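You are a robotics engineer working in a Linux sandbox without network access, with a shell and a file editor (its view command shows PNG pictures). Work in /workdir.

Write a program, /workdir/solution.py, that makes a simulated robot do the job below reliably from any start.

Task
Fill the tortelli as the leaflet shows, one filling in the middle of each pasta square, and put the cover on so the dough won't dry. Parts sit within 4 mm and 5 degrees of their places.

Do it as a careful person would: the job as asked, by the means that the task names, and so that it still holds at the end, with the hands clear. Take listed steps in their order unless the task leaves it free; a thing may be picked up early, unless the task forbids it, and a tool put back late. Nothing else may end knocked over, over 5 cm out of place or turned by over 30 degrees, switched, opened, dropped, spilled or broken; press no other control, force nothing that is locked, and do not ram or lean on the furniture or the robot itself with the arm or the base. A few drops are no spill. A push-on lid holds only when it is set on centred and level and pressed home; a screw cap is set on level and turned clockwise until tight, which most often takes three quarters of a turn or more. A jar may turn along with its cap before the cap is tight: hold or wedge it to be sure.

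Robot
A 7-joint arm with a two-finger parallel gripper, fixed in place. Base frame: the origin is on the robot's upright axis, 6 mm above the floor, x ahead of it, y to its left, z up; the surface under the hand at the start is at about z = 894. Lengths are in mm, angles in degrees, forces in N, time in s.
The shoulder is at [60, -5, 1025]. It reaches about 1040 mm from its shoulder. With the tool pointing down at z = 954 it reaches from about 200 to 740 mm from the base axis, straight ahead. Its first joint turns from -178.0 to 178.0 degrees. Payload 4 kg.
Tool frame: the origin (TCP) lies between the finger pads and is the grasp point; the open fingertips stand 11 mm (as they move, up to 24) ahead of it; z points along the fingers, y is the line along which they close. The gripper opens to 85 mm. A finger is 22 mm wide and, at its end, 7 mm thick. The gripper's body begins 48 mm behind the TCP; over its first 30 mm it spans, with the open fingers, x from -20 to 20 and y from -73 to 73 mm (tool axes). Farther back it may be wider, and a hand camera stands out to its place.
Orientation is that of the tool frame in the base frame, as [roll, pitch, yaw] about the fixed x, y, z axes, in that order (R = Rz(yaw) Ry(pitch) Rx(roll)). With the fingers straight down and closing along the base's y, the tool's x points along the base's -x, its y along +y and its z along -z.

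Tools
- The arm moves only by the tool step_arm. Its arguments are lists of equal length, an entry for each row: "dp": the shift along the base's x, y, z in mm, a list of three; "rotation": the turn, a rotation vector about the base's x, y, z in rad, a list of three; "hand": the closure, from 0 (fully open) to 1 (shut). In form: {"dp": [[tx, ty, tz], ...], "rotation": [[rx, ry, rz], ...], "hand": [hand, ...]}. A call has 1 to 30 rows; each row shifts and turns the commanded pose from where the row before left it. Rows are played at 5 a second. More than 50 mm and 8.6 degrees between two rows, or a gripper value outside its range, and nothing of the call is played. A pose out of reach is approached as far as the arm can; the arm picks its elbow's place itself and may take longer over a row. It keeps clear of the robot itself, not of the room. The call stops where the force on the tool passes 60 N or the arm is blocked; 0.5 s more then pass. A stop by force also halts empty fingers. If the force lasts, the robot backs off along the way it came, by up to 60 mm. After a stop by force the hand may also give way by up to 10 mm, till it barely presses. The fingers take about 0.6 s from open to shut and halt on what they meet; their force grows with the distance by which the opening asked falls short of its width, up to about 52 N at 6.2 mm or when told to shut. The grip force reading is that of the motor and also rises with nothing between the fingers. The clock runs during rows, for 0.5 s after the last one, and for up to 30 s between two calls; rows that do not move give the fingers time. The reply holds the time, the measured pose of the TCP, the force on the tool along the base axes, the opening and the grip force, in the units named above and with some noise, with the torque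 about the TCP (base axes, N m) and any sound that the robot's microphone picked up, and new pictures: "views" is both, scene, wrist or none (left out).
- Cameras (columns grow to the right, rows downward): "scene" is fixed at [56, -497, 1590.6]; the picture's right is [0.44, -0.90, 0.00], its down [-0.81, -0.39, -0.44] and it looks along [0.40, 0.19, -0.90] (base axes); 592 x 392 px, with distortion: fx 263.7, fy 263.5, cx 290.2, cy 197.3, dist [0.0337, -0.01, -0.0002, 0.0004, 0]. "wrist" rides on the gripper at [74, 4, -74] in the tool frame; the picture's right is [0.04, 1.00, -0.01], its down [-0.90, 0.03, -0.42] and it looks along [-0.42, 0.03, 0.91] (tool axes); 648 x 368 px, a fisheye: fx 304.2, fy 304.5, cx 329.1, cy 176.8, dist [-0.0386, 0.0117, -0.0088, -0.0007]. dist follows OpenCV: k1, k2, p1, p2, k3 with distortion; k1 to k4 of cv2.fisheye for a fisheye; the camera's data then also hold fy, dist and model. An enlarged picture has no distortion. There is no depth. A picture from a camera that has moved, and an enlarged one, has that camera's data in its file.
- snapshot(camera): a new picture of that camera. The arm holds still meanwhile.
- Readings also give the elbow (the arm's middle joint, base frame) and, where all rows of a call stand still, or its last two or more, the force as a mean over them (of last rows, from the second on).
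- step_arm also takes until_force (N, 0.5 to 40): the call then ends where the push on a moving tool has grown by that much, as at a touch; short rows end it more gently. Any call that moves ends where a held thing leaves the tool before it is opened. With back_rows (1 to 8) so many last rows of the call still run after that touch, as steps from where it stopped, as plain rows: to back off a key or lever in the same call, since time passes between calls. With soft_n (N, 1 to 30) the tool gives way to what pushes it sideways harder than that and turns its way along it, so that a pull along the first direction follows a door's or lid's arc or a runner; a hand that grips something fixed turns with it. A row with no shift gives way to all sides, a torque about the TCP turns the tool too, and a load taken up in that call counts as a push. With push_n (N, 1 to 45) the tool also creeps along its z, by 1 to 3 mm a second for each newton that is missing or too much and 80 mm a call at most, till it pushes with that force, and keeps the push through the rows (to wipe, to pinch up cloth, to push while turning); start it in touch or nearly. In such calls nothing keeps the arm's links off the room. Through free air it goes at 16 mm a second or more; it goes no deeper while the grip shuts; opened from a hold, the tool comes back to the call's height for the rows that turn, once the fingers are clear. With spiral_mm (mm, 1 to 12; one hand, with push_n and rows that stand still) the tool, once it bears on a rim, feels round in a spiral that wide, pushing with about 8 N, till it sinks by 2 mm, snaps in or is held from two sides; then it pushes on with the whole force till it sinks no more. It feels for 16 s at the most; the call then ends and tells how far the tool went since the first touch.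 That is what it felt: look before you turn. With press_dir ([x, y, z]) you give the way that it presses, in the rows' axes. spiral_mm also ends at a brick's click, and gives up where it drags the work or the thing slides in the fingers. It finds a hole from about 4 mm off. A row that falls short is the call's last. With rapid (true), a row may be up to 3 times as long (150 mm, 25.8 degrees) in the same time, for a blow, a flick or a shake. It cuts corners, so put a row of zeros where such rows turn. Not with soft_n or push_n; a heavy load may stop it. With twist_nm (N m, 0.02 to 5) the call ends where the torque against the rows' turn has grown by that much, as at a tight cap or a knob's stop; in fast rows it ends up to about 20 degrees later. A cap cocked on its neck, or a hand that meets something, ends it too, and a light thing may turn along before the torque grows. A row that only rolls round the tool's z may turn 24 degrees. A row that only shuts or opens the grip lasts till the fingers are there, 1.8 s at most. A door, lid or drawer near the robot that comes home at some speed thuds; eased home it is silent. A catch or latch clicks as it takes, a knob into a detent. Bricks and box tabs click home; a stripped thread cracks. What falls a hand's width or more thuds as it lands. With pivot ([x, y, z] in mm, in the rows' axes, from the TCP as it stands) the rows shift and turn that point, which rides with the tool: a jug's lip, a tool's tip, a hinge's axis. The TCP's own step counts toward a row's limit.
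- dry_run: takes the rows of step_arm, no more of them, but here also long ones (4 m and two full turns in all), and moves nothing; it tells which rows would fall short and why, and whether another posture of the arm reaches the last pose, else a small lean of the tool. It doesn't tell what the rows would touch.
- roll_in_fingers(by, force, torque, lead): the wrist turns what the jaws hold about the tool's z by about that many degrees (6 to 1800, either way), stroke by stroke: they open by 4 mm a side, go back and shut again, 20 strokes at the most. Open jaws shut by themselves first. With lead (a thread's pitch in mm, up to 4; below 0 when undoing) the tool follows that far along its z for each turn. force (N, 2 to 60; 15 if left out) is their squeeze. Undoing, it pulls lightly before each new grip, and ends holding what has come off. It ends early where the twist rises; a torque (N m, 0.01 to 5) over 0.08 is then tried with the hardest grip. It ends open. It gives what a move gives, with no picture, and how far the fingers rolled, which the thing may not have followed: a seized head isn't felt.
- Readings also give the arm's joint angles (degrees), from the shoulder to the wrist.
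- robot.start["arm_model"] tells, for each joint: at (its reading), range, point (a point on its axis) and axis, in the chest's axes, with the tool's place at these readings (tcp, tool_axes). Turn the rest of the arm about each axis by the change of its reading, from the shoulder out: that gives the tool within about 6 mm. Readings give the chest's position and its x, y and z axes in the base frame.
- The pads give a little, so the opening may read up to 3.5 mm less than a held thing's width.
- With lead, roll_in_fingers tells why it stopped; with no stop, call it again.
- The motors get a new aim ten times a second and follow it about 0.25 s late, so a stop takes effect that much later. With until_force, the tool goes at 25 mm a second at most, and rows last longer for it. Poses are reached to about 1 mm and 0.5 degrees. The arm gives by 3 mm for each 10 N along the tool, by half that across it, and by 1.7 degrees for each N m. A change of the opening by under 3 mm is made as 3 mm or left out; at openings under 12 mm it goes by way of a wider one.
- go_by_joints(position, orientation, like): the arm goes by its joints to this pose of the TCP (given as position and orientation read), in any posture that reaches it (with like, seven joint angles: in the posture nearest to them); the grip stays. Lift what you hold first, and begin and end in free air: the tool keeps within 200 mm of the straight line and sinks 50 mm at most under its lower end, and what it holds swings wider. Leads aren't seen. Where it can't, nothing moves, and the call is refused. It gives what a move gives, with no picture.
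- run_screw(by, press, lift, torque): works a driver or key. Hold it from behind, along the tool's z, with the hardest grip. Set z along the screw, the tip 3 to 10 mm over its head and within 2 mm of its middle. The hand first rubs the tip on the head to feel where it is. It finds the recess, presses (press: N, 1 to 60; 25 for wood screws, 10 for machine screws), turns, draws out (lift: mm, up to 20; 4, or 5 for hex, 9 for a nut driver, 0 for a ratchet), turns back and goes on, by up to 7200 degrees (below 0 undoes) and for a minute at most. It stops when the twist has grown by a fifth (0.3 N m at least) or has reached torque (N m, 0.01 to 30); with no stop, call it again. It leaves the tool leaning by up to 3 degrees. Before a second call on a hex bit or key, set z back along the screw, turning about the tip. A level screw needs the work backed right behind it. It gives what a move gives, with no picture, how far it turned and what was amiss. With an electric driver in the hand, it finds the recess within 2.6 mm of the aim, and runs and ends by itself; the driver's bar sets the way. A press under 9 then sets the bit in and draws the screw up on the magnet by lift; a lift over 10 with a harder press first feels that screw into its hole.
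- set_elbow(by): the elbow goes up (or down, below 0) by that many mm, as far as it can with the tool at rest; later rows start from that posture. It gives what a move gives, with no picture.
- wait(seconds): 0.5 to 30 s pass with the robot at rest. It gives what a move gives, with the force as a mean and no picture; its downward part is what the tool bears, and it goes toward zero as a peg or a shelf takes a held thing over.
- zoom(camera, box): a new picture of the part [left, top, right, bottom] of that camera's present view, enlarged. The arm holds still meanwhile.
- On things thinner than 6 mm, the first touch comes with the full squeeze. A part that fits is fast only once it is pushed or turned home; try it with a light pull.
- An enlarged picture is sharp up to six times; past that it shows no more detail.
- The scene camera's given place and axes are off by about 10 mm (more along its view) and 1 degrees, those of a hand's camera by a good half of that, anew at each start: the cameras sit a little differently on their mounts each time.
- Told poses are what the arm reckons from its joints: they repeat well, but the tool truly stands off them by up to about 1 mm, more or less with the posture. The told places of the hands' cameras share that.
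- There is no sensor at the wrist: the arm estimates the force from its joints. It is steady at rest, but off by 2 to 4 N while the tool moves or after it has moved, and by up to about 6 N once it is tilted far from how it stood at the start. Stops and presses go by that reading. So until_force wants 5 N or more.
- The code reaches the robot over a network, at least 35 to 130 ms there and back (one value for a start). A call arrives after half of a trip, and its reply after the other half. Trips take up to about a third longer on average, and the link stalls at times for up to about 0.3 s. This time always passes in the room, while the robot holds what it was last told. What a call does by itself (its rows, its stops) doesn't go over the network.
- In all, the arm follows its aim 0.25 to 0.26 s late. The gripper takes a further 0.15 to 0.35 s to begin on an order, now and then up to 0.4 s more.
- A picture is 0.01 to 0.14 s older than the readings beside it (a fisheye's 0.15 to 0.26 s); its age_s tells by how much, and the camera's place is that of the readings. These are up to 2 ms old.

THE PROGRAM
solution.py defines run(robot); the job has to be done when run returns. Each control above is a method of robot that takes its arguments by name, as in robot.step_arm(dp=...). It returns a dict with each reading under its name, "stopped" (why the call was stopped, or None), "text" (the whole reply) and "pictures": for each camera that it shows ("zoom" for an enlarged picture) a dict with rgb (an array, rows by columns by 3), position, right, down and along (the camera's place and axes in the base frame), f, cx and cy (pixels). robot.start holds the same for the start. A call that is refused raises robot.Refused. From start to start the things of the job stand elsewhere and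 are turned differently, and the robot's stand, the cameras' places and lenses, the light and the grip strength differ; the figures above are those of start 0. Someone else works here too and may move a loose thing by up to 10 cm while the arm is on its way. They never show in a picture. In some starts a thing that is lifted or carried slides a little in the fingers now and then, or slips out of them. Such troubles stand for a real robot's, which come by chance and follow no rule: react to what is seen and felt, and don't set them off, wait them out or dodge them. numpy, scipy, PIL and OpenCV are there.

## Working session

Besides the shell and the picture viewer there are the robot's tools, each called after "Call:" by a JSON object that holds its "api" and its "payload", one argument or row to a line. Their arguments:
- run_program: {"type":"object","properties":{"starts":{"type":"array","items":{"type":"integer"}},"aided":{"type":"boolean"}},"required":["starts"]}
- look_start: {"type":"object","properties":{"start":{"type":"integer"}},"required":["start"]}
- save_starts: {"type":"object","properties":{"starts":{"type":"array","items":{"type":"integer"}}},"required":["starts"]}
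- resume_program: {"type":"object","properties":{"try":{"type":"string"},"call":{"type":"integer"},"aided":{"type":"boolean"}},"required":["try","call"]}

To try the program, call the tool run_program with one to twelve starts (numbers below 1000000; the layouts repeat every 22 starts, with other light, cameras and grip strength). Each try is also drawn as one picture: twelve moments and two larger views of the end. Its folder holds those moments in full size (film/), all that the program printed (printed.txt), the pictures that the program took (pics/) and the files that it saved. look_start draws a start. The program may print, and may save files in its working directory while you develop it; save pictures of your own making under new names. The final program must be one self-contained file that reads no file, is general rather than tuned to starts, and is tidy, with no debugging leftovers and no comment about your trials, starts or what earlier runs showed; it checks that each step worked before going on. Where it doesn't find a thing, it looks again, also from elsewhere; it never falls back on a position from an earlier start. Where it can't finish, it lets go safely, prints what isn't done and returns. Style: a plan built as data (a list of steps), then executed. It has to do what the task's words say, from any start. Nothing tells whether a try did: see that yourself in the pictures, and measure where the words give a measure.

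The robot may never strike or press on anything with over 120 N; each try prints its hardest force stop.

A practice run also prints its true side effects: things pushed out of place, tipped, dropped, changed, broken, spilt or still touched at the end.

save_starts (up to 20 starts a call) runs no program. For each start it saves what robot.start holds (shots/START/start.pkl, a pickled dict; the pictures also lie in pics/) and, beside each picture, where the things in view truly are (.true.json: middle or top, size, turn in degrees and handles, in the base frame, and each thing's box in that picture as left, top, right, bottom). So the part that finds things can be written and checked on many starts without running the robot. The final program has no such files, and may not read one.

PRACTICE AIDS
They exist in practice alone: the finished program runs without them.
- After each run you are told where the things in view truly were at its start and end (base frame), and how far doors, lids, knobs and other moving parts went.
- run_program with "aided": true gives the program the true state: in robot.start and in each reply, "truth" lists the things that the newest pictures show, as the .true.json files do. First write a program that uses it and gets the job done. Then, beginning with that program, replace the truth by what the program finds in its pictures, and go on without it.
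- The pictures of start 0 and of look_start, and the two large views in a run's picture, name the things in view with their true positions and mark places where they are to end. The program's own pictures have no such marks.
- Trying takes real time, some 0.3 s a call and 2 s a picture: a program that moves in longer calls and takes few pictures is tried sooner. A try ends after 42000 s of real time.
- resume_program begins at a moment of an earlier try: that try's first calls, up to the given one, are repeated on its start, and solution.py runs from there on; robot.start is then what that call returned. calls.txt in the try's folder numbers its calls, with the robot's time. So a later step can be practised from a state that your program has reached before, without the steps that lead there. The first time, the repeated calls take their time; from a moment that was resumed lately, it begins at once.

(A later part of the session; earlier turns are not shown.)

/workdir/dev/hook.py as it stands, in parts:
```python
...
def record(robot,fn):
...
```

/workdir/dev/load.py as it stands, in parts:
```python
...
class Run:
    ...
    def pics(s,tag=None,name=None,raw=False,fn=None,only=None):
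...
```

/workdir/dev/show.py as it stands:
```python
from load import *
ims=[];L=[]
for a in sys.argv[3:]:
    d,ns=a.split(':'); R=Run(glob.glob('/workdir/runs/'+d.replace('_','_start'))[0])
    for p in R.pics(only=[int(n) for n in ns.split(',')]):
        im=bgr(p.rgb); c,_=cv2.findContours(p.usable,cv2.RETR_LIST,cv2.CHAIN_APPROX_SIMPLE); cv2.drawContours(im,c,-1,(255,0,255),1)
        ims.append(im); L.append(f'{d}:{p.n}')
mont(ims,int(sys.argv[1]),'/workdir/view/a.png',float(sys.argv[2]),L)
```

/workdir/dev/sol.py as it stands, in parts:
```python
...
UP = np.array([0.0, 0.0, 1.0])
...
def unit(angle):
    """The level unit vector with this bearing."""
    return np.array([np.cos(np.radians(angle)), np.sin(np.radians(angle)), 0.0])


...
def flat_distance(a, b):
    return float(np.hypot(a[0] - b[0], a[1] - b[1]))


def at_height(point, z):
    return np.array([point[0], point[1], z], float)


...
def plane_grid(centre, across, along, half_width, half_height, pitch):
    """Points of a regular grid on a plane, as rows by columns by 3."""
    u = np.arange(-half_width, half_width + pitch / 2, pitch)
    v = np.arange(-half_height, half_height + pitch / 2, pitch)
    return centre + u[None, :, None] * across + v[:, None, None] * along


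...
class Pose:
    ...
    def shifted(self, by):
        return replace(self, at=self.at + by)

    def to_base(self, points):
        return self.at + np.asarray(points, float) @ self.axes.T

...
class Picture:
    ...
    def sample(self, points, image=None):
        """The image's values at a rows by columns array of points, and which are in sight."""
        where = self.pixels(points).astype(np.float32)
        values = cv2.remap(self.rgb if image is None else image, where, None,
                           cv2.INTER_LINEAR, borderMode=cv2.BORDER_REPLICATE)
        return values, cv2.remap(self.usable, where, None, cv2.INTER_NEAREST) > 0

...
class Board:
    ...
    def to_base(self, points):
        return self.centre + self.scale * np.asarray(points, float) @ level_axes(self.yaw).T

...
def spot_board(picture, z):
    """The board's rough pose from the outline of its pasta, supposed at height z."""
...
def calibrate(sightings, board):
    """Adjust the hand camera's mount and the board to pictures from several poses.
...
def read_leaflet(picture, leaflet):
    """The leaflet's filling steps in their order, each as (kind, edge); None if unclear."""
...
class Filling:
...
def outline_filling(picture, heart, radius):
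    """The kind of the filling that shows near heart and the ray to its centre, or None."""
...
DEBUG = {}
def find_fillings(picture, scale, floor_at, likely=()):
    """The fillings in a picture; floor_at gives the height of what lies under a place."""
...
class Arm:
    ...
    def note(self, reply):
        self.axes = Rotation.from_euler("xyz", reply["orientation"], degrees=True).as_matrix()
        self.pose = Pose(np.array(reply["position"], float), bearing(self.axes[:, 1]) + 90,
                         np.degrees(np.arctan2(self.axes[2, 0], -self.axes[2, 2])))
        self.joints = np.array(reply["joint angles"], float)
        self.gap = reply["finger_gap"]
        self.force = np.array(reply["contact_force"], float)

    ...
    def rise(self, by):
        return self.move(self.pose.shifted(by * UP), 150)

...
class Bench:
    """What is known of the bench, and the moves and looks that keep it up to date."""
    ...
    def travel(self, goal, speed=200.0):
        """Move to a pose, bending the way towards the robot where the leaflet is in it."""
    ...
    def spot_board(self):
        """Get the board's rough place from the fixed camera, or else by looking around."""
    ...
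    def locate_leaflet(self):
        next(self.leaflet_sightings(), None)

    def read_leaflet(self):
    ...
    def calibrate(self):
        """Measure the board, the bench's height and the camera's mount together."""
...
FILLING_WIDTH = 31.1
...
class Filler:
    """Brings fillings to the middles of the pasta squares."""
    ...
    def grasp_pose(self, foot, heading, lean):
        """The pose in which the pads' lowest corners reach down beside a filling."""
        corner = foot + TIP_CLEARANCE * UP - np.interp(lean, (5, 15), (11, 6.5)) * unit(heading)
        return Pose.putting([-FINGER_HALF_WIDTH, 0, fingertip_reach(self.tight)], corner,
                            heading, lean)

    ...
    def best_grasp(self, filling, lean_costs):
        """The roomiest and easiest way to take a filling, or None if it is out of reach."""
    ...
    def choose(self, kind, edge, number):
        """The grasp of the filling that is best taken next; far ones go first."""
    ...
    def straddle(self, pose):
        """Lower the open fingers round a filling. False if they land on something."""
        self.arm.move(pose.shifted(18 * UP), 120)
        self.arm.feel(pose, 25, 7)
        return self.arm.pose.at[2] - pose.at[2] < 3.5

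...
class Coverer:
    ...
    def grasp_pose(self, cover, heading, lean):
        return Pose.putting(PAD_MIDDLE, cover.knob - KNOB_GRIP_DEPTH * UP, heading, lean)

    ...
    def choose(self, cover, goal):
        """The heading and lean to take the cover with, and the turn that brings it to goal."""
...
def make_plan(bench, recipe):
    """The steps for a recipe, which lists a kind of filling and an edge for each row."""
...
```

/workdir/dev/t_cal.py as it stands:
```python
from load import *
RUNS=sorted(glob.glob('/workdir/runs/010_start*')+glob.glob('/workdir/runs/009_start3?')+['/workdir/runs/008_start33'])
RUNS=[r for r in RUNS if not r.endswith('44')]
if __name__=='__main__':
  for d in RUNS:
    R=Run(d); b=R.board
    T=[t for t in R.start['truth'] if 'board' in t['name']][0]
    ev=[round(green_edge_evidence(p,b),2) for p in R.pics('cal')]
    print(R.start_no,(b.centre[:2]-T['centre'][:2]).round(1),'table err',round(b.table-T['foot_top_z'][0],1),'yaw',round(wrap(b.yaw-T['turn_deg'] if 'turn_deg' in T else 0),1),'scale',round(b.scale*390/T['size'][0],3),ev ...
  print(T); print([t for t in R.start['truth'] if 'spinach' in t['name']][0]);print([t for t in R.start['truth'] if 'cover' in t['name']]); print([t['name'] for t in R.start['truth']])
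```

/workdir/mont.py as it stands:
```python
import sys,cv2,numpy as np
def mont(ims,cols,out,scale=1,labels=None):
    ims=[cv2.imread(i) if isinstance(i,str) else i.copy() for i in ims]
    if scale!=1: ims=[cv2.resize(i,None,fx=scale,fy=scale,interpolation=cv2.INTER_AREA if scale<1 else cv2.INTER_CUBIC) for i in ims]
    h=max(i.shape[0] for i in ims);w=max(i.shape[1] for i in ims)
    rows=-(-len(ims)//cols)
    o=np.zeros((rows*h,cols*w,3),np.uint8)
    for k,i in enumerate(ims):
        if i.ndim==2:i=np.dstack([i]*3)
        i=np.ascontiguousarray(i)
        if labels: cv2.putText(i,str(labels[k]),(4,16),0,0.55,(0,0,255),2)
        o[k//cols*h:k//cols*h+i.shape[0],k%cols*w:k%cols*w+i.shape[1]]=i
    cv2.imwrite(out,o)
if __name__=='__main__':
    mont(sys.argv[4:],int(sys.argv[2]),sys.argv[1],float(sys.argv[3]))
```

Call:
{"api": "run_program", "payload": {
  "starts": [45],
  "aided": true
}}

```text
start 45: the program ran to its end; ended at 268 s after 190 calls; force stops 0; side effects: tt cover is still touched; picture: runs/020_start45/film.png
truly, at the start (base frame, mm): lined tortelli board middle [582.0, -128.0, 906.0], turned 2.0 degrees; frozen chickpea filling middle [573.0, 233.0, 914.0], turned -134.0 degrees; frozen chickpea filling middle [548.0, 185.0, 914.0], turned 118.0 degrees; frozen chickpea filling middle [584.0, 158.0, 914.0], turned 110.0 degrees; frozen chickpea filling middle [639.0, 236.0, 914.0], turned 38.0 degrees; frozen chickpea filling middle [520.0, 152.0, 914.0], turned -57.0 degrees; frozen spinach filling middle [468.0, 149.0, 914.0], turned 72.0 degrees; frozen spinach filling middle [709.0, 220.0, 914.0], turned -49.0 degrees; frozen spinach filling middle [717.0, 153.0, 914.0], turned 83.0 degrees; frozen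 spinach filling middle [635.0, 169.0, 914.0], turned 77.0 degrees; frozen spinach filling middle [477.0, 222.0, 914.0], turned -142.0 degrees; clear pasta cover middle [696.0, -452.0, 932.0], turned 5.0 degrees; filling tray middle [589.0, 182.0, 905.0], turned -84.0 degrees
truly, at the end (base frame, mm): lined tortelli board middle [582.0, -128.0, 906.0], turned 2.0 degrees; frozen chickpea filling middle [573.0, 233.0, 914.0], turned -134.0 degrees; frozen chickpea filling middle [548.0, 185.0, 914.0], turned 118.0 degrees; frozen chickpea filling middle [584.0, 158.0, 914.0], turned 110.0 degrees; frozen chickpea filling middle [639.0, 236.0, 914.0], turned 38.0 degrees; frozen chickpea filling middle [520.0, 152.0, 914.0], turned -57.0 degrees; frozen spinach filling middle [468.0, 149.0, 914.0], turned 72.0 degrees; frozen spinach filling middle [709.0, 220.0, 914.0], turned -49.0 degrees; frozen spinach filling middle [717.0, 153.0, 914.0], turned 83.0 degrees; frozen spinach filling middle [635.0, 169.0, 914.0], turned 77.0 degrees; frozen spinach filling middle [477.0, 222.0, 914.0], turned -142.0 degrees; clear pasta cover middle [694.0, -450.0, 932.0], turned 6.0 degrees; tortelli leaflet middle [930.0, -117.0, 1024.0], turned -83.0 degrees
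```

```bash
cd /workdir && cat runs/020_start45/out.txt
```

```text
A 1.3:27.6/28 1.4:27.6/36 1.5:27.6/36 1.4:27.6/28 1.4:27.6/36 1.4:27.6/28 1.2:27.6/33 1.3:27.6/35 1.4:27.6/34 1.4:27.6/32 1.4:27.6/36 1.3:27.6/29 1.4:27.6/36 1.5:27.6/27 1.4:27.6/27 1.4:27.6/35 1.4:27.6/28 1.4:27.6/36 1.2:27.6/36 1.4:27.6/28 1.4:27.6/36 1.4:27.6/27 1.5:27.6/34 1.4:27.6/36 1.6:27.6/29 1.4:27.6/36 2.0:27.6/31 1.4:27.6/36 1.5:27.6/28 1.2:27.6/36
C 1.4:27.6/38 1.2:27.6/36 1.2:27.6/33 1.4:27.6/35 1.4:27.6/31 1.5:27.6/36 1.2:27.6/37 1.3:27.6/36 1.7:27.6/37 1.2:27.6/38 0.9:27.6/32 1.1:27.6/36 1.2:27.6/38 0.9:27.6/32 1.7:27.6/38 1.7:27.6/34 1.2:27.6/32 1.1:27.6/33 1.5:27.6/34 0.8:27.6/34 1.3:27.6/30 1.4:27.6/33 0.8:27.6/35 1.4:27.6/35 1.0:27.6/33 1.6:27.6/31 1.5:27.6/30 1.4:27.6/33 1.0:27.6/28 1.7:27.6/35
```

```bash
cd /workdir && cat > solution.py <<'E'
import sys; sys.path.insert(0,'/workdir/dev')
import sol,hook,numpy as np
from sol import *
def exp(robot):
    b=Bench(robot); b.board=b.spot_board(); b.locate_leaflet(); b.calibrate(); sol.make_plan(b,b.read_leaflet()); f=Filler(b); a=b.arm
    try: f.choose('spinach','green',3)
    except GiveUp: pass
    b.fillings=[Filling(t['name'].split()[1],np.array([*t['centre'][:2],b.table+4])) for t in robot.start['truth'] if 'frozen' in t['name']]
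    raw=robot._r; T=[0]; w=f.width; out=open('out.txt','w')
    def go(gap):
        r=raw.step_arm(dp=[[0,0,0]],rotation=[[0,0,0]],hand=[1-gap/85]); dt=r['time_s']-T[0]; T[0]=r['time_s']; a.note(r)
        return (f"{dt:.1f}s," if 1.45<dt<3 else '')+f"{w-r['finger_gap']:.1f}/{r['grip_force']:.0f}{'!' if r['stopped'] else ''}"
    for fl in list(b.fillings):
        g=f.best_grasp(fl,{l:0.4*l for l in range(0,51,5)})
        if g is None or g.slide or g.cost>70: continue
        a.opening=f.wide; pose=f.grasp_pose(fl.foot+UP,g.heading,g.lean)
        if not b.travel(pose.shifted(45*UP)) or not f.straddle(pose): a.rise(45); continue
        o=[]; ds=[1.2]*14 if fl.kind=='spinach' else [6.5]*6+[1.2]
        for d in ds: o.append(go(w-d)); go(f.wide)
        print(fl.kind[:4],ds[0],*o,file=out,flush=True); a.rise(50)
    print([t['size'] for t in raw.snapshot(camera='scene')['truth'] if 'frozen' in t['name']],file=out); out.close()
def run(robot): hook.record(robot,exp)
E
```

```text
(no output)
```

Call:
{"api": "run_program", "payload": {
  "starts": [45,48,49],
  "aided": true
}}

```text
start 45: the program ran to its end; ended at 353 s after 279 calls; force stops 0; side effects: tt chickpea broken; tt chickpea broken; tt chickpea broken; picture: runs/021_start45/film.png
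truly, at the start (base frame, mm): lined tortelli board middle [582.0, -128.0, 906.0], turned 2.0 degrees; frozen chickpea filling middle [573.0, 233.0, 914.0], turned -134.0 degrees; frozen chickpea filling middle [548.0, 185.0, 914.0], turned 118.0 degrees; frozen chickpea filling middle [584.0, 158.0, 914.0], turned 110.0 degrees; frozen chickpea filling middle [639.0, 236.0, 914.0], turned 38.0 degrees; frozen chickpea filling middle [520.0, 152.0, 914.0], turned -57.0 degrees; frozen spinach filling middle [468.0, 149.0, 914.0], turned 72.0 degrees; frozen spinach filling middle [709.0, 220.0, 914.0], turned -49.0 degrees; frozen spinach filling middle [717.0, 153.0, 914.0], turned 83.0 degrees; frozen spinach filling middle [635.0, 169.0, 914.0], turned 77.0 degrees; frozen spinach filling middle [477.0, 222.0, 914.0], turned -142.0 degrees; clear pasta cover middle [696.0, -452.0, 932.0], turned 5.0 degrees; filling tray middle [589.0, 182.0, 905.0], turned -84.0 degrees
truly, at the end (base frame, mm): lined tortelli board middle [582.0, -128.0, 906.0], turned 2.0 degrees; frozen chickpea filling middle [602.0, 196.0, 914.0], turned -133.0 degrees; frozen chickpea filling middle [548.0, 186.0, 914.0], turned 121.0 degrees; frozen chickpea filling middle [584.0, 158.0, 914.0], turned 110.0 degrees; frozen chickpea filling middle [639.0, 236.0, 914.0], turned 37.0 degrees; frozen chickpea filling middle [518.0, 152.0, 914.0], turned -57.0 degrees; frozen spinach filling middle [468.0, 149.0, 914.0], turned 71.0 degrees; frozen spinach filling middle [709.0, 220.0, 914.0], turned -50.0 degrees; frozen spinach filling middle [717.0, 153.0, 914.0], turned 82.0 degrees; frozen spinach filling middle [634.0, 169.0, 914.0], turned 77.0 degrees; frozen spinach filling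 middle [477.0, 222.0, 914.0], turned -142.0 degrees; clear pasta cover middle [696.0, -452.0, 932.0], turned 5.0 degrees; filling tray middle [589.0, 182.0, 905.0], turned -84.0 degrees; black top knob middle [535.0, 350.0, 913.0], turned -79.0 degrees; thumb nut middle [594.0, 424.0, 908.0], turned -112.0 degrees; wooden cross handle middle [670.0, 373.0, 907.0], turned -68.0 degrees

start 48: the program ran to its end; ended at 357 s after 279 calls; force stops 0; side effects: none; picture: runs/021_start48/film.png
truly, at the start (base frame, mm): lined tortelli board middle [507.0, -418.0, 912.0], turned -22.0 degrees; frozen chickpea filling middle [629.0, -45.0, 920.0], turned 143.0 degrees; frozen chickpea filling middle [565.0, -153.0, 920.0], turned -72.0 degrees; frozen chickpea filling middle [729.0, -126.0, 920.0], turned 48.0 degrees; frozen chickpea filling middle [679.0, -50.0, 920.0], turned 85.0 degrees; frozen chickpea filling middle [627.0, -115.0, 920.0], turned 66.0 degrees; frozen spinach filling middle [529.0, -122.0, 920.0], turned -147.0 degrees; frozen spinach filling middle [563.0, -89.0, 920.0], turned 68.0 degrees; frozen spinach filling middle [677.0, -129.0, 920.0], turned -129.0 degrees; frozen spinach filling middle [743.0, -78.0, 920.0], turned -143.0 degrees; frozen spinach filling middle [508.0, -82.0, 920.0], turned 7.0 degrees; clear pasta cover middle [553.0, -686.0, 939.0], turned 2.0 degrees
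truly, at the end (base frame, mm): lined tortelli board middle [507.0, -418.0, 912.0], turned -22.0 degrees; frozen chickpea filling middle [629.0, -45.0, 920.0], turned 143.0 degrees; frozen chickpea filling middle [565.0, -153.0, 920.0], turned -72.0 degrees; frozen chickpea filling middle [729.0, -126.0, 920.0], turned 48.0 degrees; frozen chickpea filling middle [679.0, -50.0, 920.0], turned 85.0 degrees; frozen chickpea filling middle [626.0, -115.0, 920.0], turned 66.0 degrees; frozen spinach filling middle [529.0, -121.0, 920.0], turned -149.0 degrees; frozen spinach filling middle [563.0, -88.0, 920.0], turned 67.0 degrees; frozen spinach filling middle [677.0, -129.0, 920.0], turned -128.0 degrees; frozen spinach filling middle [743.0, -77.0, 920.0], turned -142.0 degrees; frozen spinach filling middle [508.0, -81.0, 920.0], turned 7.0 degrees; clear pasta cover middle [553.0, -686.0, 939.0], turned 2.0 degrees; black top knob middle [553.0, 15.0, 917.0], turned -149.0 degrees; filling tray middle [631.0, -101.0, 910.0], turned -87.0 degrees; wooden cross handle middle [638.0, 93.0, 913.0], turned -135.0 degrees; thumb nut middle [579.0, 158.0, 912.0], turned -145.0 degrees

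start 49: the program ran to its end; ended at 338 s after 279 calls; force stops 0; side effects: none; picture: runs/021_start49/film.png
truly, at the start (base frame, mm): lined tortelli board middle [516.0, -335.0, 904.0], turned -82.0 degrees; frozen spinach filling middle [649.0, 49.0, 913.0], turned 131.0 degrees; frozen spinach filling middle [513.0, -65.0, 913.0], turned -10.0 degrees; frozen spinach filling middle [574.0, -36.0, 913.0], turned -11.0 degrees; frozen spinach filling middle [603.0, 33.0, 913.0], turned -139.0 degrees; frozen spinach filling middle [658.0, 4.0, 913.0], turned 74.0 degrees; frozen chickpea filling middle [423.0, -9.0, 913.0], turned 65.0 degrees; frozen chickpea filling middle [514.0, 2.0, 913.0], turned -27.0 degrees; frozen chickpea filling middle [560.0, 30.0, 913.0], turned 151.0 degrees; frozen chickpea filling middle [617.0, -19.0, 913.0], turned -15.0 degrees; frozen chickpea filling middle [460.0, -84.0, 913.0], turned -147.0 degrees; clear pasta cover middle [691.0, -664.0, 931.0], turned 24.0 degrees; black top knob middle [474.0, 151.0, 911.0], turned -44.0 degrees; thumb nut middle [464.0, 222.0, 904.0], turned -39.0 degrees; filling tray middle [561.0, -3.0, 903.0], turned -69.0 degrees; wooden cross handle middle [574.0, 229.0, 905.0], turned -73.0 degrees
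truly, at the end (base frame, mm): lined tortelli board middle [516.0, -335.0, 904.0], turned -82.0 degrees; frozen spinach filling middle [649.0, 51.0, 913.0], turned 132.0 degrees; frozen spinach filling middle [461.0, -27.0, 913.0], turned -22.0 degrees; frozen spinach filling middle [574.0, -36.0, 913.0], turned -12.0 degrees; frozen spinach filling middle [603.0, 34.0, 913.0], turned -138.0 degrees; frozen spinach filling middle [658.0, 4.0, 913.0], turned 77.0 degrees; frozen chickpea filling middle [423.0, -9.0, 913.0], turned 64.0 degrees; frozen chickpea filling middle [514.0, 2.0, 913.0], turned -26.0 degrees; frozen chickpea filling middle [560.0, 29.0, 913.0], turned 150.0 degrees; frozen chickpea filling middle [618.0, -19.0, 913.0], turned -16.0 degrees; frozen chickpea filling middle [460.0, -84.0, 913.0], turned -147.0 degrees; clear pasta cover middle [691.0, -664.0, 931.0], turned 24.0 degrees; filling tray middle [561.0, -3.0, 903.0], turned -69.0 degrees; black top knob middle [474.0, 151.0, 911.0], turned -44.0 degrees; thumb nut middle [464.0, 222.0, 904.0], turned -39.0 degrees; wooden cross handle middle [574.0, 229.0, 905.0], turned -73.0 degrees
```

```bash
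cd /workdir && for s in 45 48 49; do echo == $s; cat runs/021_start$s/out.txt; done
```

```text
== 45
chic 6.5 6.7/0 6.7/0 7.0/0 6.7/0 6.7/0 6.7/0 1.1/1
chic 6.5 4.6/13 4.6/11 6.0/17 5.3/7 2.1s,6.7/0! 6.7/0 0.4/0
chic 6.5 4.6/12 5.3/16 5.3/12 5.3/15 2.1s,4.9/0! 7.0/0 1.1/0
chic 6.5 7.0/17 6.0/4 5.6/3 6.0/5 6.7/12 5.6/3 1.1/0
chic 6.5 4.9/12 4.9/11 5.3/14 4.9/11 4.9/10 4.9/10 1.4/0
spin 1.2 1.4/1 1.1/1 1.1/1 1.1/1 1.1/0 1.1/1 0.4/0 1.1/0 0.4/0 0.4/0 0.4/0 0.4/0 0.4/0 0.4/0
spin 1.2 0.4/0 1.4/2 1.4/1 1.1/1 1.1/1 1.1/1 1.1/1 1.1/1 1.1/0 1.1/1 1.1/0 0.4/1 0.4/0 0.4/0
spin 1.2 0.4/0 1.4/1 1.4/2 1.1/1 1.1/0 1.1/1 1.1/1 1.1/0 1.1/0 1.1/0 1.1/0 1.1/1 1.1/0 1.1/0
spin 1.2 0.4/1 0.4/0 1.1/2 1.1/1 1.1/1 1.1/1 0.4/1 0.4/1 0.4/1 0.4/0 1.1/2 1.1/2 1.1/2 1.1/1
spin 1.2 1.1/0 1.1/1 1.1/0 0.4/1 0.4/1 0.4/0 1.4/2 1.1/1 1.1/2 1.1/1 1.1/1 1.1/1 0.4/1 0.4/1
[[30.0, 30.0, 22.0], [30.0, 30.0, 22.0], [30.0, 30.0, 22.0], [30.0, 30.0, 22.0], [30.0, 30.0, 22.0], [30.0, 30.0, 22.0], [30.0, 30.0, 22.0], [30.0, 30.0, 22.0], [30.0, 30.0, 22.0], [30.0, 30.0, 22.0]]
== 48
chic 6.5 2.2/23 2.7/22 2.7/22 2.7/25 2.7/25 1.8s,2.7/21 0.7/1
chic 6.5 3.1/25 3.1/21 3.1/24 3.1/21 3.1/25 3.1/21 1.1/0
chic 6.5 2.2/27 1.8s,2.2/29 1.8s,2.2/28 1.8s,2.2/28 1.7s,2.2/28 1.7s,2.2/29 0.3/0
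chic 6.5 2.7/28 2.7/27 2.7/26 2.7/26 2.7/24 2.7/28 1.1/1
chic 6.5 3.1/25 1.8s,3.1/20 3.1/21 1.7s,3.1/20 3.1/21 3.1/20 1.1/0
spin 1.2 1.1/0 1.1/0 1.1/0 1.1/0 1.1/0 1.1/0 1.1/0 1.1/0 1.5s,1.1/0 1.1/0 1.6s,1.1/0 1.1/0 1.1/0 1.1/0
spin 1.2 1.1/1 1.1/0 1.1/0 1.1/0 1.1/0 1.1/0 1.1/0 1.1/0 1.1/0 1.1/0 1.1/0 1.1/0 1.1/0 1.1/0
spin 1.2 0.7/1 0.3/1 0.3/1 0.7/3 0.7/2 0.7/1 0.3/1 0.3/1 0.7/3 0.7/1 0.7/1 0.3/1 1.7s,0.3/1 0.7/3
spin 1.2 1.1/0 1.1/0 1.1/0 1.1/0 1.1/0 1.1/0 1.1/0 1.1/0 1.1/0 1.1/0 1.1/0 1.1/0 1.1/0 1.1/0
spin 1.2 0.7/1 0.7/2 0.7/1 0.7/1 0.7/1 0.7/0 0.7/0 1.1/2 0.7/1 0.7/1 0.7/1 0.7/1 0.7/0 0.7/0
[[31.0, 31.0, 23.0], [31.0, 31.0, 23.0], [31.0, 31.0, 23.0], [31.0, 31.0, 23.0], [31.0, 31.0, 23.0], [31.0, 31.0, 23.0], [31.0, 31.0, 23.0], [31.0, 31.0, 23.0], [31.0, 31.0, 23.0], [31.0, 31.0, 23.0]]
== 49
spin 1.2 0.8/2 0.8/1 0.8/0 1.2/3 0.8/2 0.8/1 0.8/1 0.8/0 0.8/1 1.2/3 0.8/2 0.8/1 0.8/1 0.8/0
spin 1.2 0.4/1 0.8/4 0.8/2 0.4/2 0.4/1 0.8/3 0.8/2 0.4/1 0.4/1 0.8/4 0.8/1 0.4/1 0.4/1 0.8/3
spin 1.2 0.8/2 0.8/2 0.8/1 0.8/1 1.2/3 0.8/2 0.8/1 0.8/1 0.8/0 0.8/0 1.2/3 0.8/2 0.8/1 0.8/1
spin 1.2 0.8/1 0.8/1 0.8/0 1.2/2 0.8/2 0.8/2 0.8/1 0.8/0 0.8/1 0.8/0 0.8/0 1.2/3 0.8/1 0.8/1
spin 1.2 0.8/1 0.8/0 0.8/0 0.8/0 0.8/0 0.8/0 0.8/0 0.8/0 0.8/0 0.8/0 0.8/0 0.8/0 0.8/0 0.8/0
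chic 6.5 2.6/21 3.0/22 3.0/22 3.0/23 3.0/23 3.0/22 1.2/0
chic 6.5 2.3/26 2.3/24 2.3/23 2.3/22 2.3/23 2.3/22 0.8/2
chic 6.5 2.3/22 2.3/22 2.3/22 2.3/23 2.3/23 2.3/22 0.8/2
chic 6.5 2.6/21 3.0/22 3.0/23 3.0/23 3.0/23 3.0/23 1.2/0
chic 6.5 1.9/23 2.3/22 2.3/22 2.3/22 2.3/23 2.3/22 0.8/3
[[31.0, 31.0, 23.0], [31.0, 31.0, 23.0], [31.0, 31.0, 23.0], [31.0, 31.0, 23.0], [31.0, 31.0, 23.0], [31.0, 31.0, 23.0], [31.0, 31.0, 23.0], [31.0, 31.0, 23.0], [31.0, 31.0, 23.0], [31.0, 31.0, 23.0]]
```

```bash
cd /workdir/dev && python - <<'E'
from load import *
for path in ['013_start34','013_start44','013_start45','013_start51','010_start35','010_start38','010_start41','021_start48','021_start49']:
    R=Run('/workdir/runs/'+path); w=FILLING_WIDTH*R.board.scale; E=[];H=[];last=None;lf=None; C=[]
    for c in R.calls:
        r=c['reply']
        if c['name']!='step_arm': continue
        ask=85*(1-c['kw']['hand'][0])
        if w+3<ask<50: (E if last==ask else C).append(r['grip_force'])
        if 20<ask<w and last==ask and lf>5: H.append(r['grip_force']-lf)
        last=ask; lf=r['grip_force']
    print(path,'empty',len(E),np.percentile(E,[10,50,90,100]).round(2),'after change',np.percentile(C,[10,50,90,100]).round(2),'held diff',np.round(np.median(np.abs(H))*1.48/1.41,2) if H else '')
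E
```

```text
013_start34 empty 43 [0.  0.1 0.1 0.2] after change [0.  0.1 0.1 0.2] held diff 0.47
013_start44 empty 69 [0.  0.  0.1 1. ] after change [0.   0.05 0.1  0.2 ] held diff 0.31
013_start45 empty 44 [0.  0.1 0.3 0.5] after change [0.  0.1 0.5 0.6] held diff 0.26
013_start51 empty 49 [0.  0.1 0.1 0.3] after change [0.  0.  0.2 0.2] held diff 0.21
010_start35 empty 2 [0.01 0.05 0.09 0.1 ] after change [0.2 0.2 0.2 0.2] held diff 
010_start38 empty 2 [0. 0. 0. 0.] after change [0.1 0.1 0.1 0.1] held diff 
010_start41 empty 2 [0. 0. 0. 0.] after change [0.2 0.2 0.2 0.2] held diff 
021_start48 empty 39 [0.  0.  0.1 0.2] after change [0.1 0.1 0.1 0.1] held diff 
021_start49 empty 39 [0.   0.1  0.12 0.2 ] after change [0. 0. 0. 0.] held diff 
```

```bash
cd /workdir/dev && cat t_fill.py; python show.py 2 1.3 013_45:28,81
```

```text
from t_cal import *
rows=[]
for d in RUNS:
    R=Run(d); b=R.board; F=truth(R.start_no,'frozen'); T=truth(R.start_no,'tray'); o=f'{R.start_no}: '
    for p in R.pics('tray')+R.pics('near'):
        t=time.time(); got=find_fillings(p,b.scale,lambda x:b.table+4); t=time.time()-t
        bad=0
        for g in got:
            f=min(F,key=lambda f:flat_distance(f['centre'],g.foot)); e=(g.foot-f['centre'])[:2]
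            if np.hypot(*e)>6 or g.kind not in f['name']: bad+=1; print('BAD',p.n,g,g.debug); continue
            v=g.foot-p.origin; a=np.degrees(np.arctan2(np.hypot(*v[:2]),-v[2])); u=v[:2]/np.hypot(*v[:2])
            rows.append((a,e@u,e@[-u[1],u[0]],g.debug['size'],g.debug['agreeing'],p.model=='fisheye'))
        o+=f'{len(got)} '
    for p in R.pics('tray'):
        t=time.time();r=find_tray(p,np.mean([f['centre'] for f in F],0)+np.random.randn(3)*30,b.table);t=time.time()-t
        o+=f" | {DEBUG['score']:.2f} "
        if T and r: o+=f"{(r.centre-T[0]['centre'])[:2].round(1)} {wrap(r.yaw-T[0]['yaw']-90,180):.1f} {(2*r.half-T[0]['size'][1::-1]).round(1)}"
    print(o,round(t,2))
rows=np.array(rows)
for lo in range(0,60,10):
    r=rows[(rows[:,0]>=lo)&(rows[:,0]<lo+10)]
    if len(r): print(lo,len(r),r[:,1:5].mean(0).round(2),r[:,1:5].std(0).round(2),r[:,3].min().round(2),r[:,3].max().round(2),r[:,4].min())
```

View /workdir/view/a.png

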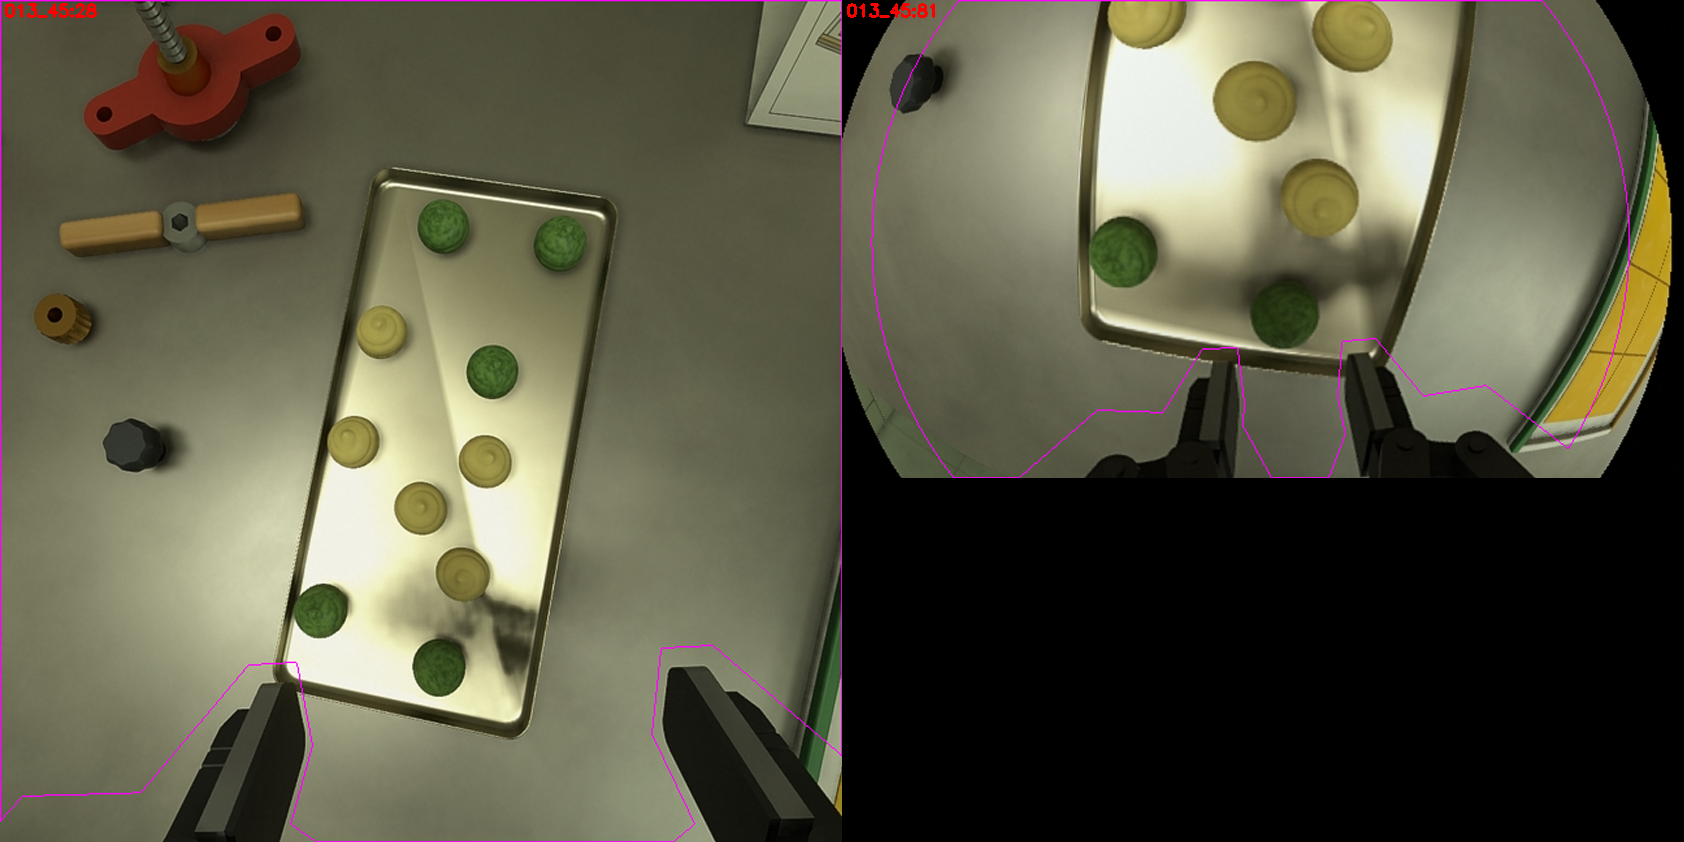

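```bash
cd /workdir/dev && cat > t_tint.py <<'E'
from load import *
seen=set()
for path in sorted(glob.glob('/workdir/runs/0*_start*'))[::-1]:
    s=int(path.split('start')[-1])
    if s in seen or s<int(sys.argv[1]): continue
    try: R=Run(path)
    except Exception: continue
    if not R.notes: continue
    V={'chick':[],'spin':[]}; P=[]
    for p in R.pics()[:40]:
        for t in p.truth or []:
            if 'frozen' in t['name'] and flat_distance(t['centre'],p.origin)<0.8*(p.origin[2]-t['centre'][2]):
                pts=np.array(t['centre'])+plane_grid(0*UP,unit(0),unit(90),6,6,2); v,ok=p.sample(pts,p.tints)
                if ok.all(): V['chick' if 'chick' in t['name'] else 'spin'].append(np.median(v,(0,1)))
        v,ok=p.sample(R.board.to_base([[0,0,0]])+plane_grid(0*UP,unit(0),unit(90),15,15,3),p.tints)
        if ok.all(): P.append(np.median(v,(0,1)))
    if len(V['chick'])<3 or len(V['spin'])<3: continue
    seen.add(s); f=lambda a:' '.join('%.2f..%.2f'%tuple(np.percentile(np.array(a)[:,k],[10,90])) for k in (1,2))
    print(s,'chick',f(V['chick']),'| spin',f(V['spin']),'| pasta',f(P))
E
python t_tint.py 0; ls ../shots | wc -l
```

```text
49 chick 0.12..0.12 0.48..0.49 | spin -0.29..-0.24 0.40..0.45 | pasta 0.21..0.22 1.14..1.32
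48 chick 0.10..0.12 0.44..0.47 | spin -0.28..-0.26 0.39..0.45 | pasta 0.26..0.28 1.00..1.15
45 chick 0.06..0.08 0.45..0.48 | spin -0.34..-0.30 0.36..0.44 | pasta 0.19..0.19 1.14..1.40
44 chick 0.11..0.12 0.42..0.49 | spin -0.28..-0.21 0.40..0.46 | pasta 0.25..0.26 0.94..1.08
51 chick 0.14..0.16 0.38..0.52 | spin -0.24..-0.21 0.45..0.57 | pasta 0.25..0.28 1.16..1.42
34 chick 0.05..0.11 0.46..0.62 | spin -0.33..-0.30 0.43..0.54 | pasta 0.23..0.27 1.14..1.58
46 chick 0.11..0.13 0.46..0.50 | spin -0.29..-0.21 0.44..0.54 | pasta 0.25..0.26 1.12..1.36
43 chick 0.09..0.11 0.51..0.56 | spin -0.34..-0.31 0.46..0.51 | pasta 0.23..0.25 1.21..1.45
42 chick 0.07..0.08 0.38..0.49 | spin -0.33..-0.26 0.33..0.40 | pasta 0.23..0.25 0.84..1.00
41 chick 0.06..0.08 0.54..0.69 | spin -0.40..-0.33 0.41..0.53 | pasta 0.18..0.19 1.01..1.11
40 chick 0.13..0.16 0.51..0.59 | spin -0.33..-0.27 0.55..0.65 | pasta 0.24..0.25 1.60..2.33
39 chick 0.09..0.11 0.49..0.56 | spin -0.35..-0.24 0.48..0.53 | pasta 0.22..0.24 1.06..1.27
38 chick 0.07..0.10 0.45..0.54 | spin -0.36..-0.32 0.39..0.50 | pasta 0.22..0.26 1.10..1.40
37 chick 0.07..0.09 0.53..0.63 | spin -0.37..-0.28 0.51..0.58 | pasta 0.18..0.20 1.27..1.72
35 chick 0.10..0.13 0.40..0.52 | spin -0.30..-0.19 0.43..0.58 | pasta 0.25..0.26 1.13..1.42
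26 chick 0.06..0.08 0.49..0.55 | spin -0.38..-0.31 0.43..0.55 | pasta 0.23..0.27 1.17..1.43
36 chick 0.10..0.12 0.47..0.53 | spin -0.32..-0.20 0.41..0.52 | pasta 0.21..0.22 0.97..1.27
33 chick 0.08..0.09 0.48..0.51 | spin -0.31..-0.26 0.39..0.44 | pasta 0.22..0.24 0.94..1.14
40
```

```bash
cd /workdir/dev && python - <<'E'
from load import *
R=Run('/workdir/runs/013_start45'); b=R.board
for p in R.pics(only=[28,81,88,129,132,135]):
    got=find_fillings(p,b.scale,lambda x:b.table+4)
    print(p.n,p.stack[-3:],[(g.kind[:2],*g.foot[:2].round().astype(int).tolist()) for g in got])
    for t in p.truth:
        if 'chickpea' in t['name']:
            sol.DEBUG.clear(); o=outline_filling(p,at_height(t['centre'],b.table+10),15*b.scale); print('   ',t['centre'],o and o[0],{k:np.round(v,2) for k,v in sol.DEBUG.items()})
E
grep -vE '^[0-9]+ ' ../runs/013_start45/log.txt | cut -c1-120 | head -40; sed -n '135,160p' ../runs/013_start45/log.txt | cut -c1-140
```

```text
28 ['search', 'survey', 'zoom'] [('sp', 468, 149), ('sp', 716, 152), ('sp', 634, 168), ('sp', 709, 219), ('sp', 477, 221), ('ch', 520, 151), ('ch', 584, 157), ('ch', 548, 184), ('ch', 573, 232), ('ch', 639, 235)]
    [573.0, 233.0, 914.0] chickpea {'size': np.float64(1.01), 'agreeing': np.int64(40), 'own': array([0.36, 0.06, 0.45], dtype=float32)}
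    [548.0, 185.0, 914.0] chickpea {'size': np.float64(1.02), 'agreeing': np.int64(48), 'own': array([0.26, 0.06, 0.46], dtype=float32)}
    [584.0, 158.0, 914.0] chickpea {'size': np.float64(1.01), 'agreeing': np.int64(48), 'own': array([0.32, 0.06, 0.45], dtype=float32)}
    [639.0, 236.0, 914.0] chickpea {'size': np.float64(1.02), 'agreeing': np.int64(48), 'own': array([0.32, 0.06, 0.45], dtype=float32)}
    [520.0, 152.0, 914.0] chickpea {'size': np.float64(1.02), 'agreeing': np.int64(47), 'own': array([0.15, 0.07, 0.47], dtype=float32)}
81 ['approach', 'look_at', 'look'] [('sp', 468, 149), ('sp', 477, 221), ('ch', 520, 152), ('ch', 583, 158), ('ch', 548, 184)]
    [573.0, 233.0, 914.0] None {}
    [548.0, 185.0, 914.0] chickpea {'size': np.float64(1.01), 'agreeing': np.int64(48), 'own': array([0.02, 0.08, 0.53], dtype=float32)}
    [584.0, 158.0, 914.0] chickpea {'size': np.float64(1.01), 'agreeing': np.int64(35), 'own': array([0.15, 0.08, 0.52], dtype=float32)}
    [602.0, 192.0, 914.0] None {}
    [520.0, 152.0, 914.0] chickpea {'size': np.float64(1.01), 'agreeing': np.int64(48), 'own': array([0.04, 0.08, 0.54], dtype=float32)}
88 ['approach', 'look_at', 'look'] [('sp', 477, 221), ('ch', 520, 151), ('ch', 584, 157), ('ch', 548, 184), ('ch', 601, 191), ('ch', 573, 234)]
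    [573.0, 233.0, 914.0] chickpea {'size': np.float64(1.08), 'agreeing': np.int64(31), 'own': array([0.25, 0.08, 0.5 ], dtype=float32)}
    [548.0, 185.0, 914.0] chickpea {'size': np.float64(1.01), 'agreeing': np.int64(48), 'own': array([0.09, 0.08, 0.52], dtype=float32)}
    [584.0, 158.0, 914.0] chickpea {'size': np.float64(1.03), 'agreeing': np.int64(33), 'own': array([0.13, 0.08, 0.52], dtype=float32)}
    [602.0, 192.0, 914.0] None {}
    [520.0, 152.0, 914.0] chickpea {'size': np.float64(1.01), 'agreeing': np.int64(48), 'own': array([0.06, 0.08, 0.53], dtype=float32)}
129 ['choose', 'search', 'look'] [('sp', 582, -94), ('sp', 648, -91), ('sp', 712, -88), ('ch', 521, 151), ('ch', 584, 158), ('ch', 549, 184), ('ch', 603, 191), ('ch', 574, 235)]
    [573.0, 233.0, 914.0] chickpea {'size': np.float64(1.02), 'agreeing': np.int64(41), 'own': array([0.35, 0.08, 0.48], dtype=float32)}
    [548.0, 185.0, 914.0] chickpea {'size': np.float64(0.99), 'agreeing': np.int64(48), 'own': array([0.3 , 0.08, 0.51], dtype=float32)}
    [584.0, 158.0, 914.0] chickpea {'size': np.float64(1.06), 'agreeing': np.int64(41), 'own': array([0.29, 0.08, 0.49], dtype=float32)}
    [602.0, 192.0, 914.0] chickpea {'size': np.float64(1.02), 'agreeing': np.int64(45), 'own': array([0.32, 0.08, 0.5 ], dtype=float32)}
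    [520.0, 152.0, 914.0] chickpea {'size': np.float64(1.0), 'agreeing': np.int64(48), 'own': array([0.35, 0.08, 0.49], dtype=float32)}
132 ['choose', 'search', 'look'] [('sp', 582, -96), ('sp', 648, -93), ('ch', 521, 151), ('ch', 584, 157), ('ch', 549, 184), ('ch', 603, 191), ('ch', 574, 232)]
    [573.0, 233.0, 914.0] chickpea {'size': np.float64(0.96), 'agreeing': np.int64(40), 'own': array([0.34, 0.07, 0.45], dtype=float32)}
    [548.0, 185.0, 914.0] chickpea {'size': np.float64(0.98), 'agreeing': np.int64(48), 'own': array([0.29, 0.07, 0.44], dtype=float32)}
    [584.0, 158.0, 914.0] chickpea {'size': np.float64(0.97), 'agreeing': np.int64(48), 'own': array([0.24, 0.07, 0.49], dtype=float32)}
    [602.0, 192.0, 914.0] chickpea {'size': np.float64(0.97), 'agreeing': np.int64(48), 'own': array([0.28, 0.07, 0.49], dtype=float32)}
    [520.0, 152.0, 914.0] chickpea {'size': np.float64(0.97), 'agreeing': np.int64(48), 'own': array([0.28, 0.06, 0.43], dtype=float32)}
135 ['choose', 'search', 'look'] [('ch', 584, 159)]
    [573.0, 233.0, 914.0] None {'size': np.float64(1.18), 'agreeing': np.int64(28), 'own': array([0.25, 0.08, 0.45], dtype=float32)}
    [548.0, 185.0, 914.0] chickpea {'size': np.float64(1.09), 'agreeing': np.int64(38), 'own': array([0.18, 0.08, 0.48], dtype=float32)}
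    [584.0, 158.0, 914.0] chickpea {'size': np.float64(1.11), 'agreeing': np.int64(38), 'own': array([0.18, 0.08, 0.48], dtype=float32)}
    [602.0, 192.0, 914.0] chickpea {'size': np.float64(1.12), 'agreeing': np.int64(38), 'own': array([0.21, 0.08, 0.49], dtype=float32)}
    [520.0, 152.0, 914.0] chickpea {'size': np.float64(1.11), 'agreeing': np.int64(34), 'own': array([0.25, 0.08, 0.47], dtype=float32)}
CAL [ 1.9 -5.7 -6.8] [ 0.   -0.36 -0.69] Board(centre=array([ 582.25821379, -127.92188828,  905.38152579]), yaw=np.float
GRASP spinach green 5 [708.6 219.1 902.3] 0 5 0 5
GRASP spinach green 5 [709.6 220.  902.3] -25 5 0 8
GRASP spinach green 5 [634.1 167.6 902.3] 0 0 0 0
GRASP spinach green 5 [708.3 219.7 902.3] 20 5 0 10
PLACED [-0.6  1.   0. ]
GRASP spinach green 4 [634.7 168.2 902.3] 20 0 0 2
GRASP spinach green 4 [715.8 152.  902.3] -50 30 0 20
PLACED [1.2 0.5 0. ]
GRASP spinach green 3 [468.  148.9 902.3] 0 0 0 0
GRASP spinach green 3 [468.1 149.4 902.3] -25 0 0 2
GRASP spinach green 3 [477.4 221.  902.3] 65 0 0 12
GRASP spinach green 3 [477.  221.8 902.3] 85 30 0 24
GRASP spinach green 3 [477.1 221.7 902.3] 65 0 0 42
GRASP spinach green 3 [476.4 221.4 902.3] 40 30 0 42
PLACED [1.1 0.5 0. ]
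TROUBLE no filling of that kind is to be seen
TROUBLE no filling of that kind is to be seen
TROUBLE no filling of that kind is to be seen
TROUBLE no filling of that kind is to be seen
GRASP chickpea ochre 5 [-305.3 -623.4  898.3] 0 10 0 73
GRASP chickpea ochre 5 [-305.3 -623.4  898.3] 20 10 0 73
GRASP chickpea ochre 5 [-305.3 -623.4  898.3] 40 10 0 73
GRASP chickpea ochre 5 [-305.3 -623.4  898.3] -25 10 0 77
GRASP chickpea ochre 5 [-305.3 -623.4  898.3] 60 20 0 78
GRASP chickpea ochre 5 [-305.3 -623.4  898.3] -45 15 0 81
GRASP chickpea ochre 5 [-305.3 -623.4  898.3] -65 20 0 84
GRASP chickpea ochre 5 [-305.3 -623.4  898.3] 0 10 0 103
GRASP chickpea ochre 5 [-305.3 -623.4  898.3] 20 10 0 103
GRASP chickpea ochre 5 [-305.3 -623.4  898.3] 40 10 0 103
GRASP chickpea ochre 5 [-305.3 -623.4  898.3] -25 10 0 107
GRASP chickpea ochre 5 [-305.3 -623.4  898.3] 60 20 0 108
GRASP chickpea ochre 5 [-305.3 -623.4  898.3] -45 15 0 111
GRASP chickpea ochre 5 [-305.3 -623.4  898.3] -65 20 0 114
GRASP chickpea ochre 4 [-305.3 -623.4  898.3] 0 10 0 133
GRASP chickpea ochre 4 [-305.3 -623.4  898.3] 20 10 0 133
GRASP chickpea ochre 4 [-305.3 -623.4  898.3] 40 10 0 133
GRASP chickpea ochre 4 [-305.3 -623.4  898.3] -25 10 0 137
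GRASP chickpea ochre 4 [-305.3 -623.4  898.3] 60 20 0 138
GRASP chickpea ochre 4 [-305.3 -623.4  898.3] -45 15 0 141
120 carry/travel/move/play t170.0 p[572.2,-93.6,979.2] q[6,16,21,111,-15,26,14] F[0.3,-2.1,2.3] g26.9 
121 fill/fill/carry/look
122 fill/set_down/move/play t171.5 p[572.3,-93.0,942.7] q[3,19,17,115,-19,18,18] F[0.6,-2.3,2.2] g26.9 
123 fill/set_down/feel/play t172.9 p[572.6,-92.7,933.8] q[2,20,16,115,-20,16,19] F[1.3,-3.3,2.7] g26.2 
124 fill/fill/set_down/set_opening t174.2 p[572.6,-92.7,933.8] q[2,20,16,115,-20,16,19] F[1.5,-3.0,2.9] g36.8 
125 set_down/rise/move/play t175.6 p[571.4,-93.3,979.1] q[7,15,22,111,-18,25,16] F[0.8,-2.0,-0.9] g36.8 
126 fill/fill/look_at/look
PLACED [1.1 0.5 0. ]
127 search/overlook/swing/turn_joints t178.6 p[522.2,-112.8,1174.4] q[-10,4,5,84,-1,67,1] F[1.0,-1.6,-1.1] g36.8 
128 choose/search/overlook/rest t179.7 p[522.5,-112.3,1174.5] q[-10,4,5,84,-1,67,1] F[-0.3,-0.8,-0.8] g36.8 
129 fill/choose/search/look
130 search/overlook/swing/turn_joints t181.8 p[526.5,94.1,1174.5] q[4,4,-8,84,1,67,-1] F[1.4,-2.2,2.0] g36.8 
131 choose/search/overlook/rest t182.9 p[526.6,93.7,1174.5] q[4,4,-8,84,1,67,-1] F[1.4,-2.2,2.0] g36.8 
132 fill/choose/search/look
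133 search/overlook/swing/turn_joints t186.0 p[431.1,-297.5,1174.5] q[-32,4,8,84,-1,67,1] F[1.2,-2.0,0.7] g36.8 
134 choose/search/overlook/rest t187.0 p[431.6,-297.1,1174.7] q[-32,4,8,84,-1,67,1] F[1.3,-2.1,0.6] g36.8 
135 fill/choose/search/look
136 search/overlook/swing/turn_joints t191.4 p[442.4,282.5,1174.6] q[31,4,-6,84,1,67,-1] F[1.6,-2.3,1.3] g36.8 
137 choose/search/overlook/rest t192.4 p[442.8,282.1,1174.6] q[31,4,-6,84,1,67,-1] F[1.6,-2.0,1.3] g36.8 
138 fill/choose/search/look
139 search/overlook/swing/turn_joints t197.8 p[270.2,-426.6,1174.1] q[-56,4,8,84,-1,66,1] F[2.2,-0.2,0.4] g36.8 
140 choose/search/overlook/rest t198.8 p[271.1,-426.6,1174.2] q[-56,4,8,84,-1,67,1] F[2.3,-0.5,0.3] g36.8 
141 fill/choose/search/look
142 search/overlook/swing/turn_joints t204.9 p[287.3,417.5,1174.2] q[56,4,-6,84,1,67,-1] F[1.9,-0.1,1.1] g36.8 
143 choose/search/overlook/rest t205.9 p[287.7,417.2,1174.5] q[56,4,-6,84,1,67,-1] F[1.7,0.0,1.2] g36.8 
144 fill/choose/search/look
```

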